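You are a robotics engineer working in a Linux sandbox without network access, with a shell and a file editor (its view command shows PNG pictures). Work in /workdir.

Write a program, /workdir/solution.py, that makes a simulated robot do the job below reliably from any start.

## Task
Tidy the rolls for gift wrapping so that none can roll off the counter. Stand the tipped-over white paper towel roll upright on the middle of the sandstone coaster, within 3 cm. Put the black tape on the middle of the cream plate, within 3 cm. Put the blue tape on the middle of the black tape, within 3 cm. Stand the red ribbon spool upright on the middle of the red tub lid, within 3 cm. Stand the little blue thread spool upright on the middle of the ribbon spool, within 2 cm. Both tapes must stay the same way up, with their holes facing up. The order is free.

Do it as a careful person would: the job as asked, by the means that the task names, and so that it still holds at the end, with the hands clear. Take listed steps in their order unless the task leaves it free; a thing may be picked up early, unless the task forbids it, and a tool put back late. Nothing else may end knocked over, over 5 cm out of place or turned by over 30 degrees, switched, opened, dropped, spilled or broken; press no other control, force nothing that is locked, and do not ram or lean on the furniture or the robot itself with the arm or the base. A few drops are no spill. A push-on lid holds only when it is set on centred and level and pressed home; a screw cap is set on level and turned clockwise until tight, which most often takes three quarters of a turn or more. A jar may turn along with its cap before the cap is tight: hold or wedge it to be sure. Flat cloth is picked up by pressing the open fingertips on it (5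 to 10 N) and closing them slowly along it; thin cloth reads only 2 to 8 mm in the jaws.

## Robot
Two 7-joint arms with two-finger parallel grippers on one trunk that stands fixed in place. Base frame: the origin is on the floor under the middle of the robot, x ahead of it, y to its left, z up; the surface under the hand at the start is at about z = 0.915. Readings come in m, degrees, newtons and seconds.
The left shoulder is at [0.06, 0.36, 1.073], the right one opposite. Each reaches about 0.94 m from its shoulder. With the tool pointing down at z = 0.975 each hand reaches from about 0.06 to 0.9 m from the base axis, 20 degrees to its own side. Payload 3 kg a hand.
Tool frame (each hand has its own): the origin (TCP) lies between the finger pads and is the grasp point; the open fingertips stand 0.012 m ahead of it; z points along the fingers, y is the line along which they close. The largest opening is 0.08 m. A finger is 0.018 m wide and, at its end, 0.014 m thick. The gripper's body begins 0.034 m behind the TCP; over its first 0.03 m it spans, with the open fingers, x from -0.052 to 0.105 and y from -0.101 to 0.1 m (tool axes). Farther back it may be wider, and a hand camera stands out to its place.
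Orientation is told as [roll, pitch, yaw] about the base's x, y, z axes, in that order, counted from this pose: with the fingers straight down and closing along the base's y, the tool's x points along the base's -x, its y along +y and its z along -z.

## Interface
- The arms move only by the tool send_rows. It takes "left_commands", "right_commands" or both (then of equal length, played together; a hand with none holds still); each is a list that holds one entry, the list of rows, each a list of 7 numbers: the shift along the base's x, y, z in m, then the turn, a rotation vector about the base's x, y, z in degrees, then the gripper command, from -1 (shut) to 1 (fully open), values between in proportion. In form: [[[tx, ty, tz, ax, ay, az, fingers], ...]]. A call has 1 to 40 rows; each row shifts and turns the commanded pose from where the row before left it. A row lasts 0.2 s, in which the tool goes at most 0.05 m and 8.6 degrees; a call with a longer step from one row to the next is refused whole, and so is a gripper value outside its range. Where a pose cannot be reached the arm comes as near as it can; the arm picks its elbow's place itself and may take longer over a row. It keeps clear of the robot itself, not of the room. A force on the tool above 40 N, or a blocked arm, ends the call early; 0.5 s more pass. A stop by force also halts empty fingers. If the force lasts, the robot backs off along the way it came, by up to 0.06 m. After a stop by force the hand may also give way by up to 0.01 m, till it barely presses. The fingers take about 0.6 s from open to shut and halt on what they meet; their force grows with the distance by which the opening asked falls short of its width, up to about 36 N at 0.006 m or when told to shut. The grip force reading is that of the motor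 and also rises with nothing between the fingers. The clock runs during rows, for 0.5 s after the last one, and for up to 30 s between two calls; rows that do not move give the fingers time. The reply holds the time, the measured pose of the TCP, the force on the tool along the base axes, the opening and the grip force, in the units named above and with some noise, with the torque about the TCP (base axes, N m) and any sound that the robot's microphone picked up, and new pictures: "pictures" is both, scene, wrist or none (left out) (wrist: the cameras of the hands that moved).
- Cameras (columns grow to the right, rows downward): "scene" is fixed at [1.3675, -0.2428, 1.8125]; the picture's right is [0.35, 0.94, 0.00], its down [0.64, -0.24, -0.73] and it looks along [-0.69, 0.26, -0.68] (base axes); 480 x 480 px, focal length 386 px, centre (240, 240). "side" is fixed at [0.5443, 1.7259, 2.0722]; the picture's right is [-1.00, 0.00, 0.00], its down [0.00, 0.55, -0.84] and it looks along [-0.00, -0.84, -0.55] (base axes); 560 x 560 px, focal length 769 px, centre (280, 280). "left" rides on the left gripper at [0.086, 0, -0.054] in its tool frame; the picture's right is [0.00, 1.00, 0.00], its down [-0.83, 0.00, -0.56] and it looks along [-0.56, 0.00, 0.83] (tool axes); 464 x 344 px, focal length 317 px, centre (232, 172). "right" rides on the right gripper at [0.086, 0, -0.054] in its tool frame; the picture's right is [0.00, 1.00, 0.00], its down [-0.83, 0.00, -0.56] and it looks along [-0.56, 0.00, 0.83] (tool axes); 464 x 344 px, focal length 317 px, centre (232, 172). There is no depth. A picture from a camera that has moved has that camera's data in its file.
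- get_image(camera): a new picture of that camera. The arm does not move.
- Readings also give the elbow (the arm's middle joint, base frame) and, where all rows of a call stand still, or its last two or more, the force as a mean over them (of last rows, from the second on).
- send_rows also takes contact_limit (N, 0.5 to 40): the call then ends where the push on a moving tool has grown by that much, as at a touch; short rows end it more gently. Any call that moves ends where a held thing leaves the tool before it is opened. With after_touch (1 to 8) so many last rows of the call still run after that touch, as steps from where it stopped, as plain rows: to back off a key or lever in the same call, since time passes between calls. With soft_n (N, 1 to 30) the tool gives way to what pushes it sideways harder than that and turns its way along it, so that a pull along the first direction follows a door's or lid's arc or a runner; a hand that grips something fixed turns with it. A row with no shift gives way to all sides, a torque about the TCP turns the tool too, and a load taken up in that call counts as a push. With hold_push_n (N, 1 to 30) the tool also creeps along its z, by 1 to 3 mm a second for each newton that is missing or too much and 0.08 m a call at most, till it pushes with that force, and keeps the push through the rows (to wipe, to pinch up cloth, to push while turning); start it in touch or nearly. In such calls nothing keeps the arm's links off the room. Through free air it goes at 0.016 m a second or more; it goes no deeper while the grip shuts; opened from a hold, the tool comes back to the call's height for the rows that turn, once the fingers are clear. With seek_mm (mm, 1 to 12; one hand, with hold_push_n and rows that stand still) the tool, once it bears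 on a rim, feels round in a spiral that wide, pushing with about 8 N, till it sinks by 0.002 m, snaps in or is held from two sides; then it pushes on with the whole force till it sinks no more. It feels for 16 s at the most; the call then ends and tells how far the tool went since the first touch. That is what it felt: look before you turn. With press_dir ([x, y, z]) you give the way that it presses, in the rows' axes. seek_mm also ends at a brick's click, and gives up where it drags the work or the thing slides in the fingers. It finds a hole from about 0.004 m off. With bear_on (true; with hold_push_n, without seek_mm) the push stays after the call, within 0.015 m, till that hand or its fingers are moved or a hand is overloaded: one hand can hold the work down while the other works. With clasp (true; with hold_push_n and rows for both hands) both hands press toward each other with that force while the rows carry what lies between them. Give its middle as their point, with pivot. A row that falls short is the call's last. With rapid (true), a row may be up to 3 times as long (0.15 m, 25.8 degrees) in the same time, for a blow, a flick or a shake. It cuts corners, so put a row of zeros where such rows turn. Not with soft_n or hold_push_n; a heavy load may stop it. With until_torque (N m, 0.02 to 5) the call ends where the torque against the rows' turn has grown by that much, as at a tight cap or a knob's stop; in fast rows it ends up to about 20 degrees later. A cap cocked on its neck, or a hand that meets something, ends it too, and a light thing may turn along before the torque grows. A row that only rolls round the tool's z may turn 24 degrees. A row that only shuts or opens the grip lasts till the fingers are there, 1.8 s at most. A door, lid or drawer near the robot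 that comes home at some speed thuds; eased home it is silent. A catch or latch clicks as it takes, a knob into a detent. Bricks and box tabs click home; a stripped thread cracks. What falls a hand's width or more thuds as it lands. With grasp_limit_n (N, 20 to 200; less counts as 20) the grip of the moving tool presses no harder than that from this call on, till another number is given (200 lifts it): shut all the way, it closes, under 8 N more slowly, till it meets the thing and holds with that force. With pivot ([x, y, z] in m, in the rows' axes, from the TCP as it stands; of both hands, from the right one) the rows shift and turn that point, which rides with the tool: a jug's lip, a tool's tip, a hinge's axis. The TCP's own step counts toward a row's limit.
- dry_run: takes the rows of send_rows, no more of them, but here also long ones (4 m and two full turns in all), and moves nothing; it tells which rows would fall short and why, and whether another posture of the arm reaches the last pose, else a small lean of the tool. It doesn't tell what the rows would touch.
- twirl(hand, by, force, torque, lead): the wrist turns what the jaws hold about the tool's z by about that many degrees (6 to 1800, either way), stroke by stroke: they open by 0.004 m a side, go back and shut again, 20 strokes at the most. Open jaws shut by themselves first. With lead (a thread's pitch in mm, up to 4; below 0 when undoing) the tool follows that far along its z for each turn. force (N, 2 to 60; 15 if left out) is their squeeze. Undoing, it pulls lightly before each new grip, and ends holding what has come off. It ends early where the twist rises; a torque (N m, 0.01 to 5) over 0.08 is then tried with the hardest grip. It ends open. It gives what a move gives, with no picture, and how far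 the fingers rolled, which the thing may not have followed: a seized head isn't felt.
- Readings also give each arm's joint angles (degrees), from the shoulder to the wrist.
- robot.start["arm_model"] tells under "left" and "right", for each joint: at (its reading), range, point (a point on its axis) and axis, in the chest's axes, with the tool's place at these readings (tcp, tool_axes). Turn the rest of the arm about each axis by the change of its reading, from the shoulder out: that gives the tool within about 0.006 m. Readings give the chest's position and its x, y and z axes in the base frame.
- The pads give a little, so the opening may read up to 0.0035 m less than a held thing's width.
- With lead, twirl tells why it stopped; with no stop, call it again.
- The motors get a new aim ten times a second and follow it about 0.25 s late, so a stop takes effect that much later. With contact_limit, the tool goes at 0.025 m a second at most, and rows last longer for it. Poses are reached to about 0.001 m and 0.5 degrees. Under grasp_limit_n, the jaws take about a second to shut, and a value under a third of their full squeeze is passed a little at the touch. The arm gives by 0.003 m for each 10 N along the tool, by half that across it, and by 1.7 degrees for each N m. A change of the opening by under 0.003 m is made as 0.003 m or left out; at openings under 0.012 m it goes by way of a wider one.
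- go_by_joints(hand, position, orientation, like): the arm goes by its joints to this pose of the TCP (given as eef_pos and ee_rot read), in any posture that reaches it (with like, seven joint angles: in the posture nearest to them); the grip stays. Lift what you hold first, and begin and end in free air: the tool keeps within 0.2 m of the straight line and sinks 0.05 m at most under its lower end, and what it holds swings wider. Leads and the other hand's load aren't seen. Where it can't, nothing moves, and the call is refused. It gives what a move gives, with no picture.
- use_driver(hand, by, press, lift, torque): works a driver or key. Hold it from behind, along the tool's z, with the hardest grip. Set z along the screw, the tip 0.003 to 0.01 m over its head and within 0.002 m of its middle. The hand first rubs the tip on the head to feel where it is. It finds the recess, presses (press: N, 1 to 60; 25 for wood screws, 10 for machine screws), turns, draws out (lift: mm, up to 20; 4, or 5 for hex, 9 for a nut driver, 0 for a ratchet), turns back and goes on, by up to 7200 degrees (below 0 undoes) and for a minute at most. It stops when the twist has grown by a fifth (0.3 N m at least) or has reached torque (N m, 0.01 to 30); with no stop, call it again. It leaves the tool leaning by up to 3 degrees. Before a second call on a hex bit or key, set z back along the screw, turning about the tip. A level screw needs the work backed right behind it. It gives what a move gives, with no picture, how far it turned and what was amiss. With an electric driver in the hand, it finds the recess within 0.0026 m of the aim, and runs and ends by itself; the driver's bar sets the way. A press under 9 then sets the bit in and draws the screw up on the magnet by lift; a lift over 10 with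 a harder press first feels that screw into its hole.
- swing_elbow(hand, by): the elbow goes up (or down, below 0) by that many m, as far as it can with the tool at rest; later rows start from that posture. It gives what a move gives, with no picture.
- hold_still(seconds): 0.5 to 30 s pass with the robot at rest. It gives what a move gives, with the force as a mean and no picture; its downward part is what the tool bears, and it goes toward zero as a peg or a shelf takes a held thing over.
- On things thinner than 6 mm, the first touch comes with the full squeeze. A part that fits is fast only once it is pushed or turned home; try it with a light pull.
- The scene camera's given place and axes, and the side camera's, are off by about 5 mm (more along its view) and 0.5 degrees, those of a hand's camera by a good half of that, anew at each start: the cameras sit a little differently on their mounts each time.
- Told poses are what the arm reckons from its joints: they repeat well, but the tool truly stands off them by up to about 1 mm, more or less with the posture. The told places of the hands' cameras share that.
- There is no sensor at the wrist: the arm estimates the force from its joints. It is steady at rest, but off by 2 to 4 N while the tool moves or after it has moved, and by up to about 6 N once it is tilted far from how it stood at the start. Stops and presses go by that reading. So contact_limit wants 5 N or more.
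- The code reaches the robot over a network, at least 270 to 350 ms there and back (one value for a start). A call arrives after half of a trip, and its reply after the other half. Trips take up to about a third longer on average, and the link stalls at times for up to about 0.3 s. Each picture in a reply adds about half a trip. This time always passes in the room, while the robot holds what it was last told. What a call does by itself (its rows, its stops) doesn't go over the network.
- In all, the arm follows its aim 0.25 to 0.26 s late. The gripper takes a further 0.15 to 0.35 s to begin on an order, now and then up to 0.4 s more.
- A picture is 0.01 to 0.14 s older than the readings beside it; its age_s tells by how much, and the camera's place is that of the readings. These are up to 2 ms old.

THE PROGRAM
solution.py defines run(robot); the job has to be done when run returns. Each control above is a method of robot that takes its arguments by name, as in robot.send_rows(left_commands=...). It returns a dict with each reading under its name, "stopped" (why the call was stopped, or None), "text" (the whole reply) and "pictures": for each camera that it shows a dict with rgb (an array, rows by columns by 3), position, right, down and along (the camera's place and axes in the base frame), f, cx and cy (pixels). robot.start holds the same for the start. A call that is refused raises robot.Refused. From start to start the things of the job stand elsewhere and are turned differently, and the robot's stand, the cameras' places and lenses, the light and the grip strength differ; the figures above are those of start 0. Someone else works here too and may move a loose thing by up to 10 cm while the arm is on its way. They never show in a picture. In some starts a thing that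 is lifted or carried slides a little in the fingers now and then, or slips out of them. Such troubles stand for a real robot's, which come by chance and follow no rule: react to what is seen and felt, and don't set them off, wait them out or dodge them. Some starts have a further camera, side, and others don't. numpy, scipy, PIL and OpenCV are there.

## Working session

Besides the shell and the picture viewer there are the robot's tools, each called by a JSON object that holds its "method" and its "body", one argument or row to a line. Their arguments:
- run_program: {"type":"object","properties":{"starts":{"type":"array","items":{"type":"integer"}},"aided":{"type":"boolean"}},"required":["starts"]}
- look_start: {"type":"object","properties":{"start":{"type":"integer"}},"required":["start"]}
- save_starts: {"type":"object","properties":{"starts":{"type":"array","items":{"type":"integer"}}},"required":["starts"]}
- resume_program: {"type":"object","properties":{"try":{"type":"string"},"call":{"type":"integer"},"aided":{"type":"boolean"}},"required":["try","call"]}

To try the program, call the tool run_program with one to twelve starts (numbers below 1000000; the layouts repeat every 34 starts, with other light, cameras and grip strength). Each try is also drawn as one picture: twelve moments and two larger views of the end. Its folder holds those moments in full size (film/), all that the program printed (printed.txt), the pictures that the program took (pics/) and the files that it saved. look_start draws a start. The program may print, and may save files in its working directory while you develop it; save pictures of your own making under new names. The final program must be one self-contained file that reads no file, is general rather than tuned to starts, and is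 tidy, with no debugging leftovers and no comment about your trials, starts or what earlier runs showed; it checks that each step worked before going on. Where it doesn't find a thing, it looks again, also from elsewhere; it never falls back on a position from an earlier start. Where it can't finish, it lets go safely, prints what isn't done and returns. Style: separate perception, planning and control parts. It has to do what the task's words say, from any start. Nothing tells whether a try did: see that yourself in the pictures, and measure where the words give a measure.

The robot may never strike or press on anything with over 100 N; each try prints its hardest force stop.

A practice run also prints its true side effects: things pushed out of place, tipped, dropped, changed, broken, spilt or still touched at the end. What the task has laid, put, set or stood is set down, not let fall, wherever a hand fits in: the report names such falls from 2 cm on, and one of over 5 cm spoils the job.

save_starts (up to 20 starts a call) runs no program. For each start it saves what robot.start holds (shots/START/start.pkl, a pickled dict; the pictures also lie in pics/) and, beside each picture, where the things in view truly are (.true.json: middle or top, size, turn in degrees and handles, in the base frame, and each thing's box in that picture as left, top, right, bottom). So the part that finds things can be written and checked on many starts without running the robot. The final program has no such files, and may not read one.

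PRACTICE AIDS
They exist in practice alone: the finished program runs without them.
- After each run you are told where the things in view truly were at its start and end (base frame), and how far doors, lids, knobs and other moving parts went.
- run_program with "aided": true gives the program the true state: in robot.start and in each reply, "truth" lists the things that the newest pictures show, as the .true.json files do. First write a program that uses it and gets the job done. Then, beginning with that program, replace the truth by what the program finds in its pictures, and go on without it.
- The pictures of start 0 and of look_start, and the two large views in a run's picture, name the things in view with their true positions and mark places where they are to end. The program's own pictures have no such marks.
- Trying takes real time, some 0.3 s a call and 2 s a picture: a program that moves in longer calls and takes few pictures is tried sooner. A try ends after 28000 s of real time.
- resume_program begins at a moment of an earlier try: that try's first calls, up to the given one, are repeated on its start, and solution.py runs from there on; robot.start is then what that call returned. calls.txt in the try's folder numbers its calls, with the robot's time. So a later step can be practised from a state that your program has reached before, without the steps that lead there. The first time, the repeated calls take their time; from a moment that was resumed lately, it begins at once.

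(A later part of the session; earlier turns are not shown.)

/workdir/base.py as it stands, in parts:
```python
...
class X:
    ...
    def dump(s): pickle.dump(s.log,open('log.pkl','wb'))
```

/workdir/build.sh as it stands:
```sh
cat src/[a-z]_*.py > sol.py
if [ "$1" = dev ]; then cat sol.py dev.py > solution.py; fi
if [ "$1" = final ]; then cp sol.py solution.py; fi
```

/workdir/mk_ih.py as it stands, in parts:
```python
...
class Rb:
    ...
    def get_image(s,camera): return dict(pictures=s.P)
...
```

{"method": "run_program", "body": {
  "starts": [216,217,218,219,220,221,222,223,224,225,226,227]
}}

```text
start 216: the program ran to its end; ended at 411 s after 214 calls; force stops 0; side effects: none; picture: runs/030_start216/film.png
truly, at the start (base frame, m): paper towel roll middle [0.819, -0.428, 0.951], turned 76.0 degrees; sandstone coaster middle [0.564, -0.188, 0.918], turned -147.0 degrees; duct tape middle [0.407, -0.327, 0.939], turned -160.0 degrees; side plate middle [0.391, 0.077, 0.924], turned 99.0 degrees; masking tape middle [0.529, 0.291, 0.927], turned 52.0 degrees; ribbon spool middle [0.401, 0.264, 0.935], turned -85.0 degrees; food tub lid middle [0.762, 0.533, 1.013], turned -74.0 degrees; thread spool middle [0.615, 0.456, 0.931], turned 47.0 degrees; gift box lid middle [0.642, 0.009, 1.174], turned -72.0 degrees; pink gift box middle [0.642, 0.009, 1.118], turned -72.0 degrees; gift box lid middle [0.638, 0.005, 1.038], turned -81.0 degrees; pink gift box middle [0.638, 0.005, 0.981], turned -81.0 degrees; cake candles pack middle [0.806, -0.04, 1.008], turned -84.0 degrees; ribbed tumbler middle [0.6, -0.438, 0.989], turned -14.0 degrees; treat bags pack middle [0.855, -0.07, 1.02], turned -76.0 degrees
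truly, at the end (base frame, m): paper towel roll middle [0.566, -0.188, 1.062], turned 62.0 degrees; sandstone coaster middle [0.564, -0.188, 0.918], turned -147.0 degrees; duct tape middle [0.392, 0.077, 0.945], turned -145.0 degrees; side plate middle [0.391, 0.077, 0.924], turned 99.0 degrees; masking tape middle [0.394, 0.078, 0.982], turned 21.0 degrees; ribbon spool middle [0.764, 0.533, 1.038], turned -70.0 degrees; food tub lid middle [0.762, 0.533, 1.013], turned -74.0 degrees; thread spool middle [0.763, 0.535, 1.074], turned 47.0 degrees; ribbed tumbler middle [0.355, -0.735, 1.001], turned -47.0 degrees; ribbed tumbler middle [0.6, -0.438, 0.989], turned -14.0 degrees
truly, parts that move: outlet reset button slides from 0 (shut) to 4 (open) mm: 0 at the start, 0 to 0 on the way, 0 at the end
62 s: the black tape is not where it was
Done: the black tape upright on the middle of the plate
Done: the blue tape upright on the middle of the black tape
Done: the ribbon spool upright on the middle of the tub lid
Done: the thread spool upright on the middle of the ribbon spool
Done: the paper towel roll upright on the middle of the coaster

start 217: the program ran to its end; ended at 396 s after 203 calls; force stops 0; side effects: none; picture: runs/030_start217/film.png
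truly, at the start (base frame, m): paper towel roll middle [0.819, -0.478, 0.951], turned 76.0 degrees; sandstone coaster middle [0.627, -0.23, 0.918], turned 0.0 degrees; duct tape middle [0.402, -0.377, 0.939], turned -119.0 degrees; side plate middle [0.425, 0.007, 0.924], turned 155.0 degrees; masking tape middle [0.519, 0.306, 0.927], turned 2.0 degrees; ribbon spool middle [0.393, 0.5, 0.935], turned -23.0 degrees; food tub lid middle [0.842, 0.405, 1.013], turned -147.0 degrees; thread spool middle [0.394, 0.308, 0.931], turned -83.0 degrees; gift box lid middle [0.642, -0.041, 1.174], turned -72.0 degrees; pink gift box middle [0.642, -0.041, 1.118], turned -72.0 degrees; gift box lid middle [0.638, -0.045, 1.038], turned -81.0 degrees; pink gift box middle [0.638, -0.045, 0.981], turned -81.0 degrees; balloons pack middle [0.82, 0.17, 1.024], turned -100.0 degrees; cake candles pack middle [0.806, -0.09, 1.008], turned -84.0 degrees; treat bags pack middle [0.855, -0.12, 1.02], turned -76.0 degrees; ribbed tumbler middle [0.6, -0.488, 0.989], turned -14.0 degrees
truly, at the end (base frame, m): paper towel roll middle [0.624, -0.229, 1.062], turned 47.0 degrees; sandstone coaster middle [0.627, -0.23, 0.918], turned 0.0 degrees; duct tape middle [0.425, 0.006, 0.946], turned -133.0 degrees; side plate middle [0.425, 0.007, 0.924], turned 155.0 degrees; masking tape middle [0.428, 0.007, 0.982], turned -26.0 degrees; ribbon spool middle [0.844, 0.404, 1.038], turned 7.0 degrees; food tub lid middle [0.842, 0.405, 1.013], turned -147.0 degrees; thread spool middle [0.842, 0.407, 1.074], turned 37.0 degrees; ribbed tumbler middle [0.6, -0.488, 0.989], turned -14.0 degrees
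Done: the black tape upright on the middle of the plate
Done: the blue tape upright on the middle of the black tape
Done: the ribbon spool upright on the middle of the tub lid
Done: the thread spool upright on the middle of the ribbon spool
Done: the paper towel roll upright on the middle of the coaster

start 218: the program ran to its end; ended at 394 s after 203 calls; force stops 0; side effects: none; picture: runs/030_start218/film.png
truly, at the start (base frame, m): paper towel roll middle [0.769, -0.378, 0.951], turned 76.0 degrees; sandstone coaster middle [0.501, -0.181, 0.918], turned -78.0 degrees; duct tape middle [0.325, -0.151, 0.939], turned 109.0 degrees; side plate middle [0.337, 0.111, 0.924], turned -74.0 degrees; masking tape middle [0.493, 0.324, 0.927], turned 180.0 degrees; ribbon spool middle [0.517, 0.459, 0.935], turned -122.0 degrees; food tub lid middle [0.769, 0.54, 1.013], turned 125.0 degrees; thread spool middle [0.32, 0.618, 0.931], turned -9.0 degrees; gift box lid middle [0.592, 0.059, 1.174], turned -72.0 degrees; pink gift box middle [0.592, 0.059, 1.118], turned -72.0 degrees; gift box lid middle [0.588, 0.055, 1.038], turned -81.0 degrees; pink gift box middle [0.588, 0.055, 0.981], turned -81.0 degrees; cake candles pack middle [0.756, 0.01, 1.008], turned -84.0 degrees; balloons pack middle [0.77, 0.27, 1.024], turned -100.0 degrees; treat bags pack middle [0.805, -0.02, 1.02], turned -76.0 degrees; food tub middle [0.769, 0.54, 0.961], turned 125.0 degrees
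truly, at the end (base frame, m): paper towel roll middle [0.506, -0.182, 1.062], turned -177.0 degrees; sandstone coaster middle [0.501, -0.181, 0.918], turned -78.0 degrees; duct tape middle [0.336, 0.111, 0.946], turned -176.0 degrees; side plate middle [0.337, 0.111, 0.924], turned -73.0 degrees; masking tape middle [0.339, 0.109, 0.982], turned 148.0 degrees; ribbon spool middle [0.768, 0.54, 1.038], turned -122.0 degrees; food tub lid middle [0.769, 0.54, 1.013], turned 125.0 degrees; thread spool middle [0.768, 0.54, 1.074], turned -10.0 degrees; ribbed tumbler middle [0.305, -0.685, 1.001], turned -47.0 degrees; ribbed tumbler middle [0.55, -0.388, 0.989], turned -14.0 degrees; tall glass middle [0.44, -0.755, 0.994], turned -90.0 degrees
truly, parts that move: outlet reset button slides from 0 (shut) to 4 (open) mm: 0 at the start, 0 to 0 on the way, 0 at the end
Done: the black tape upright on the middle of the plate
Done: the blue tape upright on the middle of the black tape
Done: the ribbon spool upright on the middle of the tub lid
Done: the thread spool upright on the middle of the ribbon spool
Done: the paper towel roll upright on the middle of the coaster

start 219: the program ran to its end; ended at 394 s after 202 calls; force stops 0; side effects: none; picture: runs/030_start219/film.png
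truly, at the start (base frame, m): paper towel roll middle [0.919, -0.428, 0.951], turned 76.0 degrees; sandstone coaster middle [0.675, -0.236, 0.918], turned 167.0 degrees; duct tape middle [0.496, -0.195, 0.939], turned -10.0 degrees; side plate middle [0.466, 0.096, 0.924], turned -86.0 degrees; masking tape middle [0.64, 0.339, 0.927], turned -151.0 degrees; ribbon spool middle [0.419, 0.249, 0.935], turned 96.0 degrees; food tub lid middle [0.879, 0.461, 1.013], turned 150.0 degrees; thread spool middle [0.531, 0.545, 0.931], turned -105.0 degrees; gift box lid middle [0.742, 0.009, 1.174], turned -72.0 degrees; pink gift box middle [0.742, 0.009, 1.118], turned -72.0 degrees; gift box lid middle [0.738, 0.005, 1.038], turned -81.0 degrees; ribbed tumbler middle [0.7, -0.438, 0.989], turned -14.0 degrees; pink gift box middle [0.738, 0.005, 0.981], turned -81.0 degrees; cake candles pack middle [0.906, -0.04, 1.008], turned -84.0 degrees; balloons pack middle [0.92, 0.22, 1.024], turned -100.0 degrees; treat bags pack middle [0.955, -0.07, 1.02], turned -76.0 degrees
truly, at the end (base frame, m): paper towel roll middle [0.676, -0.236, 1.062], turned 13.0 degrees; sandstone coaster middle [0.675, -0.236, 0.918], turned 167.0 degrees; duct tape middle [0.465, 0.097, 0.946], turned 51.0 degrees; side plate middle [0.466, 0.096, 0.924], turned -86.0 degrees; masking tape middle [0.465, 0.098, 0.982], turned -180.0 degrees; ribbon spool middle [0.879, 0.461, 1.038], turned -174.0 degrees; food tub lid middle [0.879, 0.461, 1.013], turned 150.0 degrees; thread spool middle [0.877, 0.459, 1.074], turned -106.0 degrees; ribbed tumbler middle [0.455, -0.735, 1.001], turned -47.0 degrees
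truly, parts that move: end cabinet drawer slides from 0 (shut) to 420 (open) mm: 0 at the start, 0 to 0 on the way, 0 at the end
Done: the black tape upright on the middle of the plate
Done: the blue tape upright on the middle of the black tape
Done: the ribbon spool upright on the middle of the tub lid
Done: the thread spool upright on the middle of the ribbon spool
Done: the paper towel roll upright on the middle of the coaster

start 220: the program ran to its end; ended at 426 s after 202 calls; force stops 0; side effects: none; picture: runs/030_start220/film.png
truly, at the start (base frame, m): paper towel roll middle [0.769, -0.378, 0.951], turned 76.0 degrees; sandstone coaster middle [0.532, -0.165, 0.918], turned 14.0 degrees; duct tape middle [0.342, -0.172, 0.939], turned -91.0 degrees; side plate middle [0.377, 0.064, 0.924], turned 17.0 degrees; masking tape middle [0.495, 0.39, 0.927], turned -97.0 degrees; ribbon spool middle [0.354, 0.314, 0.935], turned 93.0 degrees; food tub lid middle [0.773, 0.498, 1.013], turned 64.0 degrees; thread spool middle [0.499, 0.518, 0.931], turned -139.0 degrees; gift box lid middle [0.592, 0.059, 1.174], turned -72.0 degrees; pink gift box middle [0.592, 0.059, 1.118], turned -72.0 degrees; gift box lid middle [0.588, 0.055, 1.038], turned -81.0 degrees; pink gift box middle [0.588, 0.055, 0.981], turned -81.0 degrees; balloons pack middle [0.77, 0.27, 1.024], turned -100.0 degrees; food tub middle [0.773, 0.498, 0.961], turned 64.0 degrees; cake candles pack middle [0.756, 0.01, 1.008], turned -84.0 degrees; treat bags pack middle [0.805, -0.02, 1.02], turned -76.0 degrees
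truly, at the end (base frame, m): paper towel roll middle [0.532, -0.167, 1.062], turned 18.0 degrees; sandstone coaster middle [0.532, -0.165, 0.918], turned 14.0 degrees; duct tape middle [0.377, 0.062, 0.946], turned -46.0 degrees; side plate middle [0.377, 0.064, 0.924], turned 17.0 degrees; masking tape middle [0.377, 0.062, 0.982], turned -112.0 degrees; ribbon spool middle [0.773, 0.497, 1.038], turned 168.0 degrees; food tub lid middle [0.773, 0.498, 1.013], turned 64.0 degrees; thread spool middle [0.774, 0.498, 1.074], turned 175.0 degrees; ribbed tumbler middle [0.305, -0.685, 1.001], turned -47.0 degrees; ribbed tumbler middle [0.55, -0.388, 0.989], turned -14.0 degrees
truly, parts that move: outlet reset button slides from 0 (shut) to 4 (open) mm: 0 at the start, 0 to 0 on the way, 0 at the end
Done: the black tape upright on the middle of the plate
Done: the blue tape upright on the middle of the black tape
Done: the ribbon spool upright on the middle of the tub lid
Done: the thread spool upright on the middle of the ribbon spool
Done: the paper towel roll upright on the middle of the coaster

start 221: the program ran to its end; ended at 398 s after 202 calls; force stops 0; side effects: none; picture: runs/030_start221/film.png
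truly, at the start (base frame, m): paper towel roll middle [0.919, -0.428, 0.951], turned 76.0 degrees; sandstone coaster middle [0.554, -0.336, 0.918], turned -63.0 degrees; duct tape middle [0.6, -0.16, 0.939], turned 80.0 degrees; side plate middle [0.499, 0.084, 0.924], turned -109.0 degrees; masking tape middle [0.731, 0.317, 0.927], turned 180.0 degrees; ribbon spool middle [0.439, 0.487, 0.935], turned -172.0 degrees; food tub lid middle [0.837, 0.504, 1.013], turned 41.0 degrees; thread spool middle [0.604, 0.414, 0.931], turned 27.0 degrees; gift box lid middle [0.742, 0.009, 1.174], turned -72.0 degrees; pink gift box middle [0.742, 0.009, 1.118], turned -72.0 degrees; gift box lid middle [0.738, 0.005, 1.038], turned -81.0 degrees; pink gift box middle [0.738, 0.005, 0.981], turned -81.0 degrees; cake candles pack middle [0.906, -0.04, 1.008], turned -84.0 degrees; ribbed tumbler middle [0.7, -0.438, 0.989], turned -14.0 degrees; treat bags pack middle [0.955, -0.07, 1.02], turned -76.0 degrees
truly, at the end (base frame, m): paper towel roll middle [0.554, -0.337, 1.062], turned -42.0 degrees; sandstone coaster middle [0.554, -0.336, 0.918], turned -63.0 degrees; duct tape middle [0.499, 0.083, 0.946], turned 140.0 degrees; side plate middle [0.499, 0.084, 0.924], turned -109.0 degrees; masking tape middle [0.5, 0.082, 0.982], turned 163.0 degrees; ribbon spool middle [0.837, 0.503, 1.038], turned -142.0 degrees; food tub lid middle [0.837, 0.504, 1.013], turned 41.0 degrees; thread spool middle [0.835, 0.503, 1.074], turned 27.0 degrees; ribbed tumbler middle [0.455, -0.735, 1.001], turned -47.0 degrees
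truly, parts that move: end cabinet drawer slides from 0 (shut) to 420 (open) mm: 0 at the start, 0 to 0 on the way, 0 at the end
Done: the black tape upright on the middle of the plate
Done: the blue tape upright on the middle of the black tape
Done: the ribbon spool upright on the middle of the tub lid
Done: the thread spool upright on the middle of the ribbon spool
Done: the paper towel roll upright on the middle of the coaster

start 222: the program ran to its end; ended at 414 s after 202 calls; force stops 0; side effects: none; picture: runs/030_start222/film.png
truly, at the start (base frame, m): paper towel roll middle [0.819, -0.478, 0.951], turned 76.0 degrees; sandstone coaster middle [0.596, -0.243, 0.918], turned 84.0 degrees; duct tape middle [0.416, -0.277, 0.939], turned 125.0 degrees; side plate middle [0.449, -0.032, 0.924], turned 82.0 degrees; masking tape middle [0.55, 0.279, 0.927], turned 33.0 degrees; ribbon spool middle [0.355, 0.428, 0.935], turned 0.0 degrees; food tub lid middle [0.839, 0.477, 1.013], turned 160.0 degrees; thread spool middle [0.511, 0.552, 0.931], turned 134.0 degrees; gift box lid middle [0.642, -0.041, 1.174], turned -72.0 degrees; pink gift box middle [0.642, -0.041, 1.118], turned -72.0 degrees; gift box lid middle [0.638, -0.045, 1.038], turned -81.0 degrees; pink gift box middle [0.638, -0.045, 0.981], turned -81.0 degrees; cake candles pack middle [0.806, -0.09, 1.008], turned -84.0 degrees; balloons pack middle [0.82, 0.17, 1.024], turned -100.0 degrees; treat bags pack middle [0.855, -0.12, 1.02], turned -76.0 degrees; food tub middle [0.839, 0.477, 0.961], turned 160.0 degrees
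truly, at the end (base frame, m): paper towel roll middle [0.595, -0.245, 1.062], turned 48.0 degrees; sandstone coaster middle [0.596, -0.243, 0.918], turned 84.0 degrees; duct tape middle [0.449, -0.032, 0.945], turned 172.0 degrees; side plate middle [0.449, -0.032, 0.924], turned 82.0 degrees; masking tape middle [0.449, -0.03, 0.982], turned 5.0 degrees; ribbon spool middle [0.839, 0.476, 1.038], turned -91.0 degrees; food tub lid middle [0.839, 0.477, 1.013], turned 160.0 degrees; thread spool middle [0.839, 0.476, 1.074], turned 30.0 degrees; ribbed tumbler middle [0.6, -0.488, 0.989], turned -14.0 degrees
Done: the black tape upright on the middle of the plate
Done: the blue tape upright on the middle of the black tape
Done: the ribbon spool upright on the middle of the tub lid
Done: the thread spool upright on the middle of the ribbon spool
Done: the paper towel roll upright on the middle of the coaster

start 223: the program ran to its end; ended at 398 s after 206 calls; force stops 0; side effects: none; picture: runs/030_start223/film.png
truly, at the start (base frame, m): paper towel roll middle [0.819, -0.478, 0.951], turned 76.0 degrees; sandstone coaster middle [0.437, -0.431, 0.918], turned -126.0 degrees; duct tape middle [0.388, -0.102, 0.939], turned -15.0 degrees; side plate middle [0.396, 0.091, 0.924], turned -1.0 degrees; masking tape middle [0.546, 0.268, 0.927], turned -179.0 degrees; ribbon spool middle [0.331, 0.317, 0.935], turned 106.0 degrees; food tub lid middle [0.76, 0.413, 1.013], turned -77.0 degrees; thread spool middle [0.442, 0.354, 0.931], turned 95.0 degrees; gift box lid middle [0.642, -0.041, 1.174], turned -72.0 degrees; pink gift box middle [0.642, -0.041, 1.118], turned -72.0 degrees; gift box lid middle [0.638, -0.045,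 1.038], turned -81.0 degrees; pink gift box middle [0.638, -0.045, 0.981], turned -81.0 degrees; cake candles pack middle [0.806, -0.09, 1.008], turned -84.0 degrees; treat bags pack middle [0.855, -0.12, 1.02], turned -76.0 degrees; paper straws pack middle [0.92, -0.105, 1.041], turned -94.0 degrees; ribbed tumbler middle [0.6, -0.488, 0.989], turned -14.0 degrees
truly, at the end (base frame, m): paper towel roll middle [0.436, -0.428, 1.062], turned -71.0 degrees; sandstone coaster middle [0.437, -0.431, 0.918], turned -126.0 degrees; duct tape middle [0.396, 0.091, 0.945], turned 30.0 degrees; side plate middle [0.396, 0.091, 0.924], turned -1.0 degrees; masking tape middle [0.396, 0.09, 0.982], turned 167.0 degrees; ribbon spool middle [0.762, 0.411, 1.038], turned 46.0 degrees; food tub lid middle [0.76, 0.413, 1.013], turned -77.0 degrees; thread spool middle [0.761, 0.411, 1.074], turned 95.0 degrees; ribbed tumbler middle [0.6, -0.488, 0.989], turned -14.0 degrees
Done: the black tape upright on the middle of the plate
Done: the blue tape upright on the middle of the black tape
Done: the ribbon spool upright on the middle of the tub lid
Done: the thread spool upright on the middle of the ribbon spool
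Done: the paper towel roll upright on the middle of the coaster

start 224: the program ran to its end; ended at 406 s after 212 calls; force stops 0; side effects: none; picture: runs/030_start224/film.png
truly, at the start (base frame, m): paper towel roll middle [0.869, -0.478, 0.951], turned 76.0 degrees; sandstone coaster middle [0.57, -0.199, 0.918], turned -52.0 degrees; duct tape middle [0.48, -0.424, 0.939], turned -90.0 degrees; side plate middle [0.449, 0.041, 0.924], turned -69.0 degrees; masking tape middle [0.668, 0.13, 0.927], turned 6.0 degrees; ribbon spool middle [0.636, 0.397, 0.935], turned -71.0 degrees; food tub lid middle [0.826, 0.425, 1.013], turned 11.0 degrees; thread spool middle [0.424, 0.419, 0.931], turned -104.0 degrees; gift box lid middle [0.692, -0.041, 1.174], turned -72.0 degrees; pink gift box middle [0.692, -0.041, 1.118], turned -72.0 degrees; gift box lid middle [0.688, -0.045, 1.038], turned -81.0 degrees; ribbed tumbler middle [0.65, -0.488, 0.989], turned -14.0 degrees; pink gift box middle [0.688, -0.045, 0.981], turned -81.0 degrees; cake candles pack middle [0.856, -0.09, 1.008], turned -84.0 degrees; treat bags pack middle [0.905, -0.12, 1.02], turned -76.0 degrees
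truly, at the end (base frame, m): paper towel roll middle [0.571, -0.198, 1.062], turned 3.0 degrees; sandstone coaster middle [0.57, -0.199, 0.918], turned -52.0 degrees; duct tape middle [0.449, 0.042, 0.945], turned -14.0 degrees; side plate middle [0.449, 0.041, 0.924], turned -69.0 degrees; masking tape middle [0.448, 0.044, 0.982], turned -39.0 degrees; ribbon spool middle [0.825, 0.421, 1.038], turned -65.0 degrees; food tub lid middle [0.826, 0.425, 1.013], turned 11.0 degrees; thread spool middle [0.823, 0.422, 1.074], turned -179.0 degrees
Done: the black tape upright on the middle of the plate
Done: the blue tape upright on the middle of the black tape
Done: the ribbon spool upright on the middle of the tub lid
Done: the thread spool upright on the middle of the ribbon spool
Done: the paper towel roll upright on the middle of the coaster

start 225: the program ran to its end; ended at 392 s after 206 calls; force stops 0; side effects: none; picture: runs/030_start225/film.png
truly, at the start (base frame, m): paper towel roll middle [0.869, -0.428, 0.951], turned 76.0 degrees; sandstone coaster middle [0.513, -0.47, 0.918], turned -178.0 degrees; duct tape middle [0.487, -0.245, 0.939], turned -50.0 degrees; side plate middle [0.446, 0.207, 0.924], turned -3.0 degrees; masking tape middle [0.66, 0.301, 0.927], turned 14.0 degrees; ribbon spool middle [0.51, 0.503, 0.935], turned -160.0 degrees; food tub lid middle [0.788, 0.523, 1.013], turned -58.0 degrees; thread spool middle [0.558, 0.405, 0.931], turned -109.0 degrees; gift box lid middle [0.692, 0.009, 1.174], turned -72.0 degrees; pink gift box middle [0.692, 0.009, 1.118], turned -72.0 degrees; gift box lid middle [0.688, 0.005, 1.038], turned -81.0 degrees; pink gift box middle [0.688, 0.005, 0.981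], turned -81.0 degrees; balloons pack middle [0.87, 0.22, 1.024], turned -100.0 degrees; food tub middle [0.788, 0.523, 0.961], turned -58.0 degrees; cake candles pack middle [0.856, -0.04, 1.008], turned -84.0 degrees; party napkins pack middle [0.95, 0.195, 1.049], turned -82.0 degrees
truly, at the end (base frame, m): paper towel roll middle [0.511, -0.468, 1.062], turned -42.0 degrees; sandstone coaster middle [0.513, -0.47, 0.918], turned -178.0 degrees; duct tape middle [0.446, 0.205, 0.946], turned 24.0 degrees; side plate middle [0.446, 0.207, 0.924], turned -3.0 degrees; masking tape middle [0.445, 0.203, 0.982], turned 30.0 degrees; ribbon spool middle [0.788, 0.523, 1.038], turned -160.0 degrees; food tub lid middle [0.788, 0.523, 1.013], turned -58.0 degrees; thread spool middle [0.788, 0.525, 1.074], turned -95.0 degrees; ribbed tumbler middle [0.405, -0.735, 1.001], turned -47.0 degrees
Done: the black tape upright on the middle of the plate
Done: the blue tape upright on the middle of the black tape
Done: the ribbon spool upright on the middle of the tub lid
Done: the thread spool upright on the middle of the ribbon spool
Done: the paper towel roll upright on the middle of the coaster

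start 226: the program ran to its end; ended at 394 s after 202 calls; force stops 0; side effects: none; picture: runs/030_start226/film.png
truly, at the start (base frame, m): paper towel roll middle [0.869, -0.428, 0.951], turned 76.0 degrees; sandstone coaster middle [0.685, -0.231, 0.918], turned 176.0 degrees; duct tape middle [0.412, -0.27, 0.939], turned 171.0 degrees; side plate middle [0.448, 0.067, 0.924], turned -90.0 degrees; masking tape middle [0.671, 0.449, 0.927], turned 175.0 degrees; ribbon spool middle [0.413, 0.413, 0.935], turned -142.0 degrees; food tub lid middle [0.848, 0.476, 1.013], turned 154.0 degrees; thread spool middle [0.542, 0.27, 0.931], turned -179.0 degrees; gift box lid middle [0.692, 0.009, 1.174], turned -72.0 degrees; pink gift box middle [0.692, 0.009, 1.118], turned -72.0 degrees; gift box lid middle [0.688, 0.005, 1.038], turned -81.0 degrees; pink gift box middle [0.688, 0.005, 0.981], turned -81.0 degrees; balloons pack middle [0.87, 0.22, 1.024], turned -100.0 degrees; cake candles pack middle [0.856, -0.04, 1.008], turned -84.0 degrees
truly, at the end (base frame, m): paper towel roll middle [0.682, -0.234, 1.062], turned 14.0 degrees; sandstone coaster middle [0.685, -0.231, 0.918], turned 176.0 degrees; duct tape middle [0.447, 0.067, 0.945], turned -114.0 degrees; side plate middle [0.448, 0.067, 0.924], turned -90.0 degrees; masking tape middle [0.448, 0.067, 0.982], turned 130.0 degrees; ribbon spool middle [0.848, 0.475, 1.038], turned 113.0 degrees; food tub lid middle [0.848, 0.476, 1.013], turned 155.0 degrees; thread spool middle [0.848, 0.475, 1.074], turned -165.0 degrees; ribbed tumbler middle [0.405, -0.735, 1.001], turned -47.0 degrees
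truly, parts that move: end cabinet drawer slides from 0 (shut) to 420 (open) mm: 0 at the start, 0 to 0 on the way, 0 at the end
Done: the black tape upright on the middle of the plate
Done: the blue tape upright on the middle of the black tape
Done: the ribbon spool upright on the middle of the tub lid
Done: the thread spool upright on the middle of the ribbon spool
Done: the paper towel roll upright on the middle of the coaster

start 227: the program ran to its end; ended at 542 s after 254 calls; force stops 2, the hardest at 52 N; side effects: none; picture: runs/030_start227/film.png
truly, at the start (base frame, m): paper towel roll middle [0.919, -0.428, 0.951], turned 76.0 degrees; sandstone coaster middle [0.7, -0.309, 0.918], turned 87.0 degrees; duct tape middle [0.56, -0.071, 0.939], turned -97.0 degrees; side plate middle [0.488, 0.132, 0.924], turned 176.0 degrees; masking tape middle [0.55, 0.347, 0.927], turned -156.0 degrees; ribbon spool middle [0.493, 0.534, 0.935], turned -53.0 degrees; food tub lid middle [0.872, 0.464, 1.013], turned -179.0 degrees; thread spool middle [0.668, 0.429, 0.931], turned -57.0 degrees; gift box lid middle [0.742, 0.009, 1.174], turned -72.0 degrees; pink gift box middle [0.742, 0.009, 1.118], turned -72.0 degrees; gift box lid middle [0.738, 0.005, 1.038], turned -81.0 degrees; pink gift box middle [0.738, 0.005, 0.981], turned -81.0 degrees
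truly, at the end (base frame, m): paper towel roll middle [0.7, -0.31, 1.062], turned 35.0 degrees; sandstone coaster middle [0.7, -0.309, 0.918], turned 87.0 degrees; duct tape middle [0.488, 0.132, 0.945], turned -65.0 degrees; side plate middle [0.488, 0.132, 0.924], turned 176.0 degrees; masking tape middle [0.489, 0.133, 0.982], turned -174.0 degrees; ribbon spool middle [0.872, 0.464, 1.038], turned -173.0 degrees; food tub lid middle [0.872, 0.464, 1.013], turned -179.0 degrees; thread spool middle [0.87, 0.466, 1.074], turned -56.0 degrees; ribbed tumbler middle [0.455, -0.735, 1.001], turned -47.0 degrees
truly, parts that move: outlet test button slides from 0 (shut) to 2 (open) mm: -0 at the start, -0 to -0 on the way, -0 at the end; outlet reset button slides from 0 (shut) to 4 (open) mm: 0 at the start, 0 to 0 on the way, 0 at the end
330 s: the paper towel roll slipped
423 s: the right hand did not arrive (stopped in row 33 (right hand): the force on the tool passed its limit at 52 N (the readings are from after the stop); the commanded pose is now the measured one)
427 s: the right hand did not arrive (stopped in row 3 (right hand): the force on the tool passed its limit at 44 N (the readings are from after the stop); the commanded pose is now the measured one)
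Done: the black tape upright on the middle of the plate
Done: the blue tape upright on the middle of the black tape
Done: the ribbon spool upright on the middle of the tub lid
Done: the thread spool upright on the middle of the ribbon spool
Done: the paper towel roll upright on the middle of the coaster
```

```bash
cd /workdir && cmp sol.py solution.py && cp solution.py final_030.py; ls runs/030_start227 runs/030_start227/film; ls runs/030_start227/pics | tail -40; tail -75 runs/030_start227/calls.txt | cut -c1-220
```

```text
runs/030_start227:
calls.txt
film
film.png
pics
printed.txt
solution.py

runs/030_start227/film:
00_0s.png
01_29s.png
02_84s.png
03_108s.png
04_133s.png
05_191s.png
06_237s.png
07_313s.png
08_390s.png
09_462s.png
10_526s.png
11_542s.png
245_side.json
245_side.png
247_left.json
247_left.png
248_right.json
248_right.png
249_scene.json
249_scene.png
250_side.json
250_side.png
252_left.json
252_left.png
253_right.json
253_right.png
254_scene.json
254_scene.png
255_side.json
255_side.png
261_left.json
261_left.png
262_right.json
262_right.png
268_left.json
268_left.png
269_scene.json
269_scene.png
270_side.json
270_side.png
272_left.json
272_left.png
273_scene.json
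273_scene.png
274_side.json
274_side.png
276_right.json
276_right.png
277_scene.json
277_scene.png
278_side.json
278_side.png
180 394.6 s get_image
181 396.3 s send_rows
182 400.0 s send_rows
183 401.9 s send_rows
184 403.6 s send_rows
185 423.4 s send_rows
186 424.5 s send_rows
187 427.4 s send_rows
188 428.6 s send_rows
189 429.9 s send_rows
190 431.5 s send_rows
191 432.6 s send_rows
192 434.3 s send_rows
193 435.9 s send_rows
194 441.8 s send_rows
195 442.2 s get_image
196 447.3 s send_rows
197 447.8 s get_image
198 455.7 s send_rows
199 457.4 s swing_elbow
200 460.6 s send_rows
201 461.1 s get_image
202 461.6 s get_image
203 462.1 s get_image
204 464.1 s send_rows
205 464.5 s get_image
206 465.1 s get_image
207 465.7 s get_image
208 467.1 s send_rows
209 470.0 s send_rows
210 472.0 s send_rows
211 473.6 s send_rows
212 478.7 s send_rows
213 482.9 s send_rows
214 483.3 s get_image
215 483.8 s get_image
216 484.4 s get_image
217 485.0 s get_image
218 486.9 s send_rows
219 487.3 s get_image
220 487.9 s get_image
221 488.4 s get_image
222 488.9 s get_image
223 492.4 s send_rows
224 492.8 s get_image
225 493.3 s get_image
226 493.9 s get_image
227 494.4 s get_image
228 497.0 s send_rows
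229 498.4 s send_rows
230 499.6 s send_rows
231 501.3 s send_rows
232 502.8 s send_rows
233 503.2 s get_image
234 503.8 s get_image
235 508.8 s send_rows
236 510.1 s swing_elbow
237 513.0 s send_rows
238 514.6 s swing_elbow
239 518.0 s send_rows
240 518.4 s get_image
241 519.0 s get_image
242 519.5 s get_image
243 525.1 s send_rows
244 525.5 s get_image
245 526.1 s get_image
246 526.7 s get_image
247 530.8 s send_rows
248 531.1 s get_image
249 531.7 s get_image
250 532.2 s get_image
251 535.8 s send_rows
252 536.9 s swing_elbow
253 540.9 s send_rows
254 542.1 s swing_elbow
```

View /workdir/runs/030_start227/film.png

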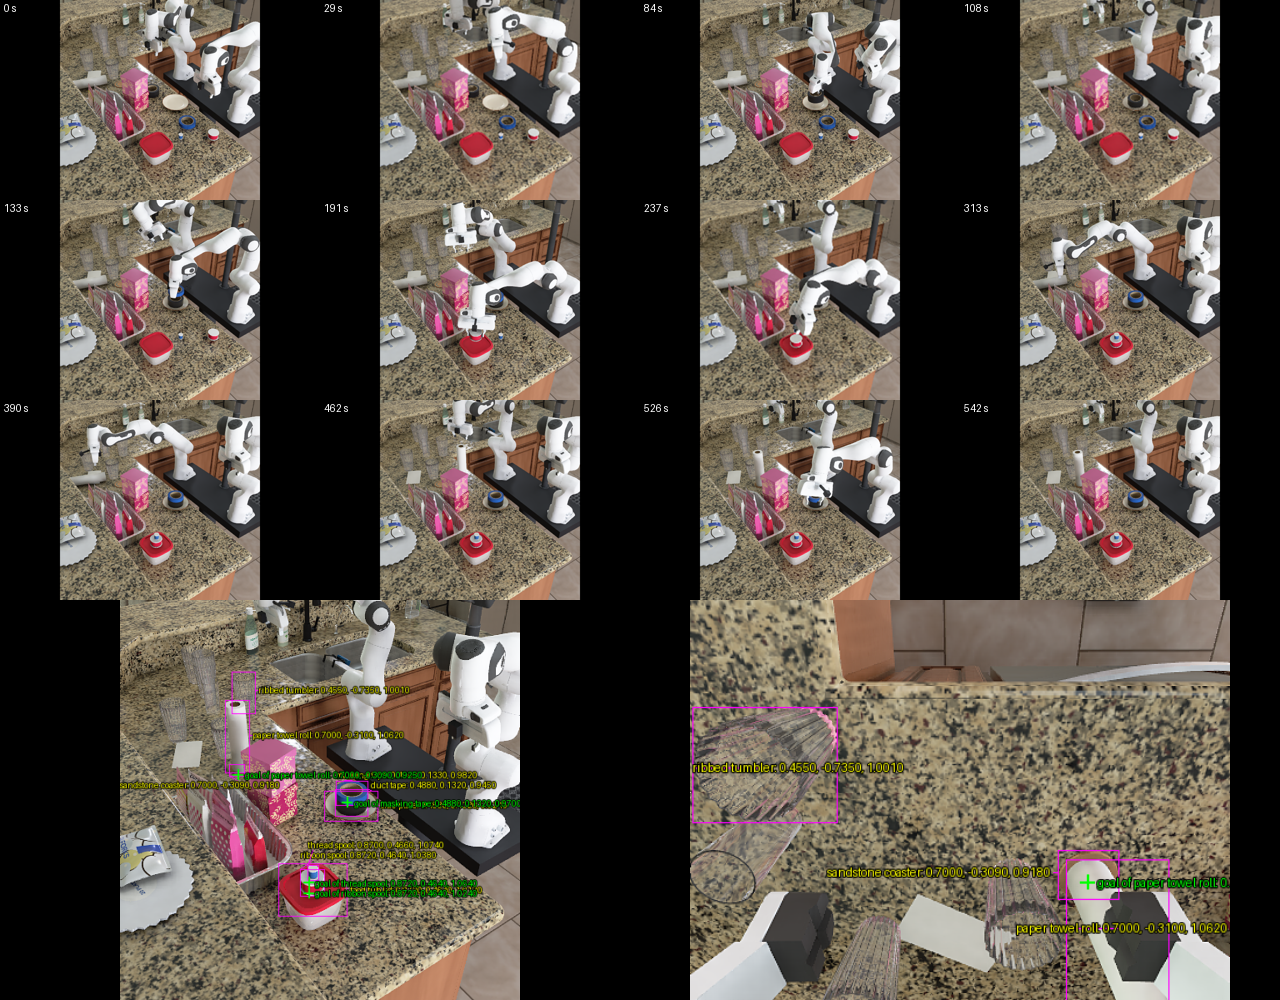

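```bash
cd /workdir && sh build.sh dev && sed -n 150,181p runs/030_start227/calls.txt | tr '\n' ';'
```

```text
150 307.5 s get_image;151 308.1 s get_image;152 308.6 s get_image;153 312.2 s send_rows;154 312.6 s get_image;155 313.1 s get_image;156 313.6 s get_image;157 315.5 s send_rows;158 319.2 s send_rows;159 321.4 s send_rows;160 323.1 s send_rows;161 330.5 s send_rows;162 331.6 s send_rows;163 333.3 s send_rows;164 334.4 s send_rows;165 336.2 s send_rows;166 337.9 s send_rows;167 341.1 s send_rows;168 341.4 s get_image;169 346.9 s send_rows;170 347.4 s get_image;171 351.2 s send_rows;172 352.8 s swing_elbow;173 388.5 s send_rows;174 389.0 s get_image;175 389.6 s get_image;176 390.3 s get_image;177 393.0 s send_rows;178 393.4 s get_image;179 394.0 s get_image;180 394.6 s get_image;181 396.3 s send_rows;
```

{"method": "run_program", "body": {
  "starts": [227,213],
  "aided": true
}}

```text
start 227: the program ran to its end; ended at 532 s after 265 calls; force stops 0; side effects: none; picture: runs/031_start227/film.png
truly, at the start (base frame, m): paper towel roll middle [0.919, -0.428, 0.951], turned 76.0 degrees; sandstone coaster middle [0.7, -0.309, 0.918], turned 87.0 degrees; duct tape middle [0.56, -0.071, 0.939], turned -97.0 degrees; side plate middle [0.488, 0.132, 0.924], turned 176.0 degrees; masking tape middle [0.55, 0.347, 0.927], turned -156.0 degrees; ribbon spool middle [0.493, 0.534, 0.935], turned -53.0 degrees; food tub lid middle [0.872, 0.464, 1.013], turned -179.0 degrees; thread spool middle [0.668, 0.429, 0.931], turned -57.0 degrees; gift box lid middle [0.742, 0.009, 1.174], turned -72.0 degrees; pink gift box middle [0.742, 0.009, 1.118], turned -72.0 degrees; gift box lid middle [0.738, 0.005, 1.038], turned -81.0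 degrees; pink gift box middle [0.738, 0.005, 0.981], turned -81.0 degrees
truly, at the end (base frame, m): paper towel roll middle [0.7, -0.317, 1.062], turned -24.0 degrees; sandstone coaster middle [0.7, -0.309, 0.918], turned 87.0 degrees; duct tape middle [0.487, 0.133, 0.946], turned -66.0 degrees; side plate middle [0.488, 0.132, 0.924], turned 176.0 degrees; masking tape middle [0.488, 0.134, 0.982], turned -179.0 degrees; ribbon spool middle [0.872, 0.463, 1.038], turned -174.0 degrees; food tub lid middle [0.872, 0.464, 1.013], turned -179.0 degrees; thread spool middle [0.869, 0.464, 1.074], turned -40.0 degrees; ribbed tumbler middle [0.455, -0.735, 1.001], turned -47.0 degrees
117 s: the blue tape slipped
261 s: the thread spool is not where it was
Done: the black tape upright on the middle of the plate
Done: the blue tape upright on the middle of the black tape
Done: the ribbon spool upright on the middle of the tub lid
Done: the thread spool upright on the middle of the ribbon spool
Done: the paper towel roll upright on the middle of the coaster

start 213: the program ran to its end; ended at 509 s after 245 calls; force stops 0; side effects: none; picture: runs/031_start213/film.png
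truly, at the start (base frame, m): paper towel roll middle [0.819, -0.478, 0.951], turned 76.0 degrees; sandstone coaster middle [0.643, -0.316, 0.918], turned -130.0 degrees; duct tape middle [0.417, -0.271, 0.939], turned 0.0 degrees; side plate middle [0.41, -0.021, 0.924], turned -28.0 degrees; masking tape middle [0.61, 0.219, 0.927], turned -169.0 degrees; ribbon spool middle [0.419, 0.448, 0.935], turned 84.0 degrees; food tub lid middle [0.857, 0.405, 1.013], turned -47.0 degrees; thread spool middle [0.483, 0.373, 0.931], turned -17.0 degrees; gift box lid middle [0.642, -0.041, 1.174], turned -72.0 degrees; pink gift box middle [0.642, -0.041, 1.118], turned -72.0 degrees; gift box lid middle [0.638, -0.045, 1.038], turned -81.0 degrees; pink gift box middle [0.638, -0.045, 0.981], turned -81.0 degrees; cake candles pack middle [0.806, -0.09, 1.008], turned -84.0 degrees; treat bags pack middle [0.855, -0.12, 1.02], turned -76.0 degrees; balloons pack middle [0.82, 0.17, 1.024], turned -100.0 degrees; paper straws pack middle [0.92, -0.105, 1.041], turned -94.0 degrees
truly, at the end (base frame, m): paper towel roll middle [0.646, -0.309, 1.062], turned 78.0 degrees; sandstone coaster middle [0.643, -0.316, 0.918], turned -130.0 degrees; duct tape middle [0.411, -0.019, 0.946], turned 10.0 degrees; side plate middle [0.41, -0.021, 0.924], turned -27.0 degrees; masking tape middle [0.414, -0.018, 0.982], turned 179.0 degrees; ribbon spool middle [0.859, 0.406, 1.038], turned 128.0 degrees; food tub lid middle [0.857, 0.405, 1.013], turned -47.0 degrees; thread spool middle [0.858, 0.408, 1.074], turned 103.0 degrees; ribbed tumbler middle [0.6, -0.488, 0.989], turned -14.0 degrees
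117 s: the blue tape is not where it was
Done: the black tape upright on the middle of the plate
Done: the blue tape upright on the middle of the black tape
Done: the ribbon spool upright on the middle of the tub lid
Done: the thread spool upright on the middle of the ribbon spool
Done: the paper towel roll upright on the middle of the coaster
```

```bash
cd /workdir && cat > solution.py <<'EOF'
import pickle
def run(robot):
    s = robot.start
    print(s.get('text'))
    pickle.dump({k: v for k, v in s.items() if k != 'pictures'}, open('state.pkl', 'wb'))
    for c in ('scene', 'side', 'right', 'left'):
        robot.get_image(camera=c)
EOF
grep -n -A28 "attempt paper" runs/031_start227/log.txt | cut -c1-190 | head -60
```

```text
193: 319.6 attempt paper towel roll
194- 325.6   #176 send r 18 (399 -520 1360) (0 10 0) q (-3 -21 -14 95 -8 115 -19) F (0 2 -1) w 53.8/0 
195- 326.8   #177 swin r 0 (399 -520 1360) (0 10 0) q (-3 -20 -14 94 -8 115 -19) F (1 2 -1) w 53.8/0 
196- 330.1   #178 send l 12 (400 520 1360) (-0 10 0) q (-8 -20 -11 94 -7 115 -20) F (-0 0 1) w 58.7/0 
197- 331.2   #179 swin l 0 (400 520 1360) (-0 10 0) q (-8 -20 -11 94 -7 115 -20) F (0 -0 1) w 58.7/0 
198- 331.2   transfer paper towel roll (698 -309 922) -> <plan 79 right g(900 -423 958)(0 12 166) r(692 -303 1042)(-180 78 -44)> 12.7s
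199- 331.2   transfer paper towel roll (500 -310 915) -> <plan 69 right g(900 -423 958)(0 12 166) r(496 -317 1075)(0 -78 61)> 27.9s
200- 331.2   transfer paper towel roll (500 -190 915) -> <plan 67 right g(900 -423 958)(0 12 166) r(493 -186 1035)(-180 78 -29)> 29.1s
201- 331.2 pick right paper towel roll 
202- 367.0   #180 send r 24 (883 -421 1036) (0 12 166) q (-5 55 2 42 -5 71 -168) F (1 0 -1) w 79.8/0 
203- 367.0   track paper towel roll [ri181 sc182 si183] -> <paper towel roll (919 -428 950) l90 b-14 q0.63 w0.61 err(0 -0 -1) t90> 0.4s
204- 371.0   #184 send r 2 (888 -421 1017) (-0 12 166) q (-5 57 3 42 -4 69 -168) F (1 0 1) w 79.8/0 
205- 371.0   track paper towel roll [ri185 sc186 si187] -> <paper towel roll (919 -429 950) l90 b-13 q0.56 w0.52 err(0 -1 -1) t90> 0.4s
206- 374.2   #188 send r 1 (889 -420 1009) (0 12 167) q (-5 57 3 42 -5 69 -169) F (1 0 2) w 79.8/0 
207- 377.9   #189 send r 13 (899 -425 958) (0 12 167) q (-5 64 3 37 -5 67 -170) F (0 2 -1) w 79.8/0 
208- 380.0   #190 send r 1 (899 -425 958) (0 12 167) q (-5 64 3 37 -5 67 -170) F (0 1 -1) w 53.8/36 
209- 381.7   #191 send r 4 (890 -421 1007) (0 12 166) q (-5 58 3 42 -5 69 -169) F (1 -0 -0) w 53.6/36 
210- 381.7 put_aside right [[(500 -190 915) False]]
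211- 381.7   best_release right -> [136.65 <(493 -187 1034)(179 78 -30)>] 12.6s
212- 400.8   #192 send r 28 (492 -187 1086) (179 78 -29) q (36 -6 11 154 -108 92 -31) F (-3 -4 3) w 54.1/32 
213- 400.8   viewpoint left coaster -> <(575 -58 1284)(23 20 177)> 0.2s
214- 407.6   #193 send l 28 (573 -57 1285) (23 19 177) q (38 2 -0 94 10 55 -153) F (-1 1 0) w 58.7/0 
215- 407.6   has_turned right (500 -190 915) -> [ <paper towel roll (501 -190 1106) l3 b-29 q1.00 w0.00 err(1 1 -1) t3>] 0.9s
216- 407.6 set_down right (500 -190 915)
217- 414.2   #198 send r 17 (493 -186 1034) (178 76 -30) q (36 4 12 152 -108 99 -23) F (-3 -2 3) w 54.1/31 stopped in row 15 (right hand): the force on the tool changed by as mu
218- 414.2 let_go right <paper towel roll (500 -190 1055) l0 b-29 q1.00 w0.00 err(1 -0 0) t1>
219- 415.6   #199 send r 1 (493 -187 1034) (178 76 -30) q (36 4 12 152 -108 99 -23) F (-3 -2 3) w 80.0/0 
220- 416.7   #200 send r 1 (481 -181 1034) (178 76 -30) q (37 4 13 153 -106 100 -24) F (-2 -2 3) w 80.0/0 
221- 418.2   #201 send r 3 (442 -160 1034) (178 76 -30) q (41 3 17 154 -99 103 -24) F (-3 -3 2) w 80.0/0 
--
223: 419.7 attempt paper towel roll
224- 419.7 find_again paper towel roll
225- 419.7   viewpoint right paper towel roll -> <(327 -251 1302)(-34 9 77)> 0.3s
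226- 423.9   #203 send r 14 (327 -251 1302) (-34 9 77) q (57 -58 -5 138 -39 92 -31) F (-1 1 1) w 80.0/0 
227- 423.9   viewpoint right paper towel roll -> <(571 -389 1306)(-37 7 166)> 0.3s
228- 428.4   #205 send r 14 (571 -387 1306) (-37 7 166) q (95 -76 -53 105 -44 88 -131) F (-2 2 0) w 80.0/0 
229- 428.4   find paper towel roll [ri204 ri206] -> <paper towel roll (498 -192 1055) l0 b0 q0.97 w1.07 err(-1 -1 0) t0> 0.3s
230- 428.4   look_closely paper towel roll [ri204 ri206] -> None 0.2s
231- 435.8   #207 send r 26 (400 -520 1360) (0 10 -0) q (43 -31 -42 93 -22 120 -2) F (2 2 -2) w 80.0/0 
232- 437.4   #208 swin r 0 (399 -520 1361) (0 10 0) q (20 -24 -30 94 -14 117 -12) F (1 4 -1) w 80.0/0 
233- 444.1   #209 send l 28 (399 520 1361) (-0 10 0) q (-8 -20 -10 94 -7 114 -20) F (-1 -1 -1) w 58.7/0 
234- 445.2   #210 swin l 0 (399 520 1360) (0 10 0) q (-8 -20 -10 94 -7 114 -20) F (-1 -1 -1) w 58.7/0 
235- 445.2   transfer paper towel roll (698 -309 922) -> <plan 6 right g(498 -192 1173)(0 0 30) r(698 -309 1180)(0 0 0)> 1.0s
236- 445.2 pick right paper towel roll 
237- 450.0   #211 send r 10 (499 -192 1272) (0 0 30) q (34 -15 -11 106 -3 90 -6) F (0 1 -0) w 80.0/0 
238- 450.0   track paper towel roll [ri212 sc213 si214] -> <paper towel roll (497 -192 1055) l0 b0 q0.98 w1.50 err(-2 -1 0) t0> 0.1s
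239- 454.3   #215 send r 4 (496 -192 1218) (0 0 30) q (34 -17 -11 115 -3 82 -6) F (1 1 0) w 80.0/0 
240- 454.3   track paper towel roll [ri216 sc217 si218] -> <paper towel roll (497 -192 1055) l0 b0 q1.00 w1.45 err(-2 -1 0) t0> 0.1s
241- 457.2   #219 send r 1 (496 -192 1210) (-0 -0 30) q (34 -17 -11 116 -4 80 -6) F (1 2 -0) w 80.0/0 
242- 460.1   #220 send r 10 (497 -192 1173) (-0 -0 30) q (33 -17 -11 122 -3 75 -6) F (1 1 -1) w 80.0/0 
243- 462.1   #221 send r 1 (496 -192 1173) (0 -0 30) q (33 -17 -11 122 -3 75 -6) F (1 1 -1) w 55.4/36 
244- 463.8   #222 send r 4 (496 -192 1223) (0 -0 30) q (33 -17 -10 114 -3 82 -6) F (1 1 -1) w 55.0/33 
245- 463.8 line_up right coaster
246- 463.8   best_release right -> [3.02 <(698 -308 1180)(0 -0 15)>] 2.6s
247- 469.4   #223 send r 11 (698 -308 1230) (0 0 15) q (20 18 -20 73 6 91 -14) F (2 1 -0) w 55.0/33 
248- 469.4   viewpoint left coaster -> <(559 -6 1322)(-0 -10 -65)> 0.2s
249- 473.8   #224 send l 14 (559 -5 1322) (-0 -10 -66) q (19 10 18 71 2 90 -29) F (-1 1 -0) w 58.7/0 
250- 473.8   has_turned right (698 -309 922) -> [ <paper towel roll (701 -308 1112) l0 b-165 q1.00 w0.00 err(-0 3 -0) t2>] 0.9s
251- 473.8   viewpoint left coaster -> <(559 -6 1322)(-0 -10 -65)> 0.2s
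```

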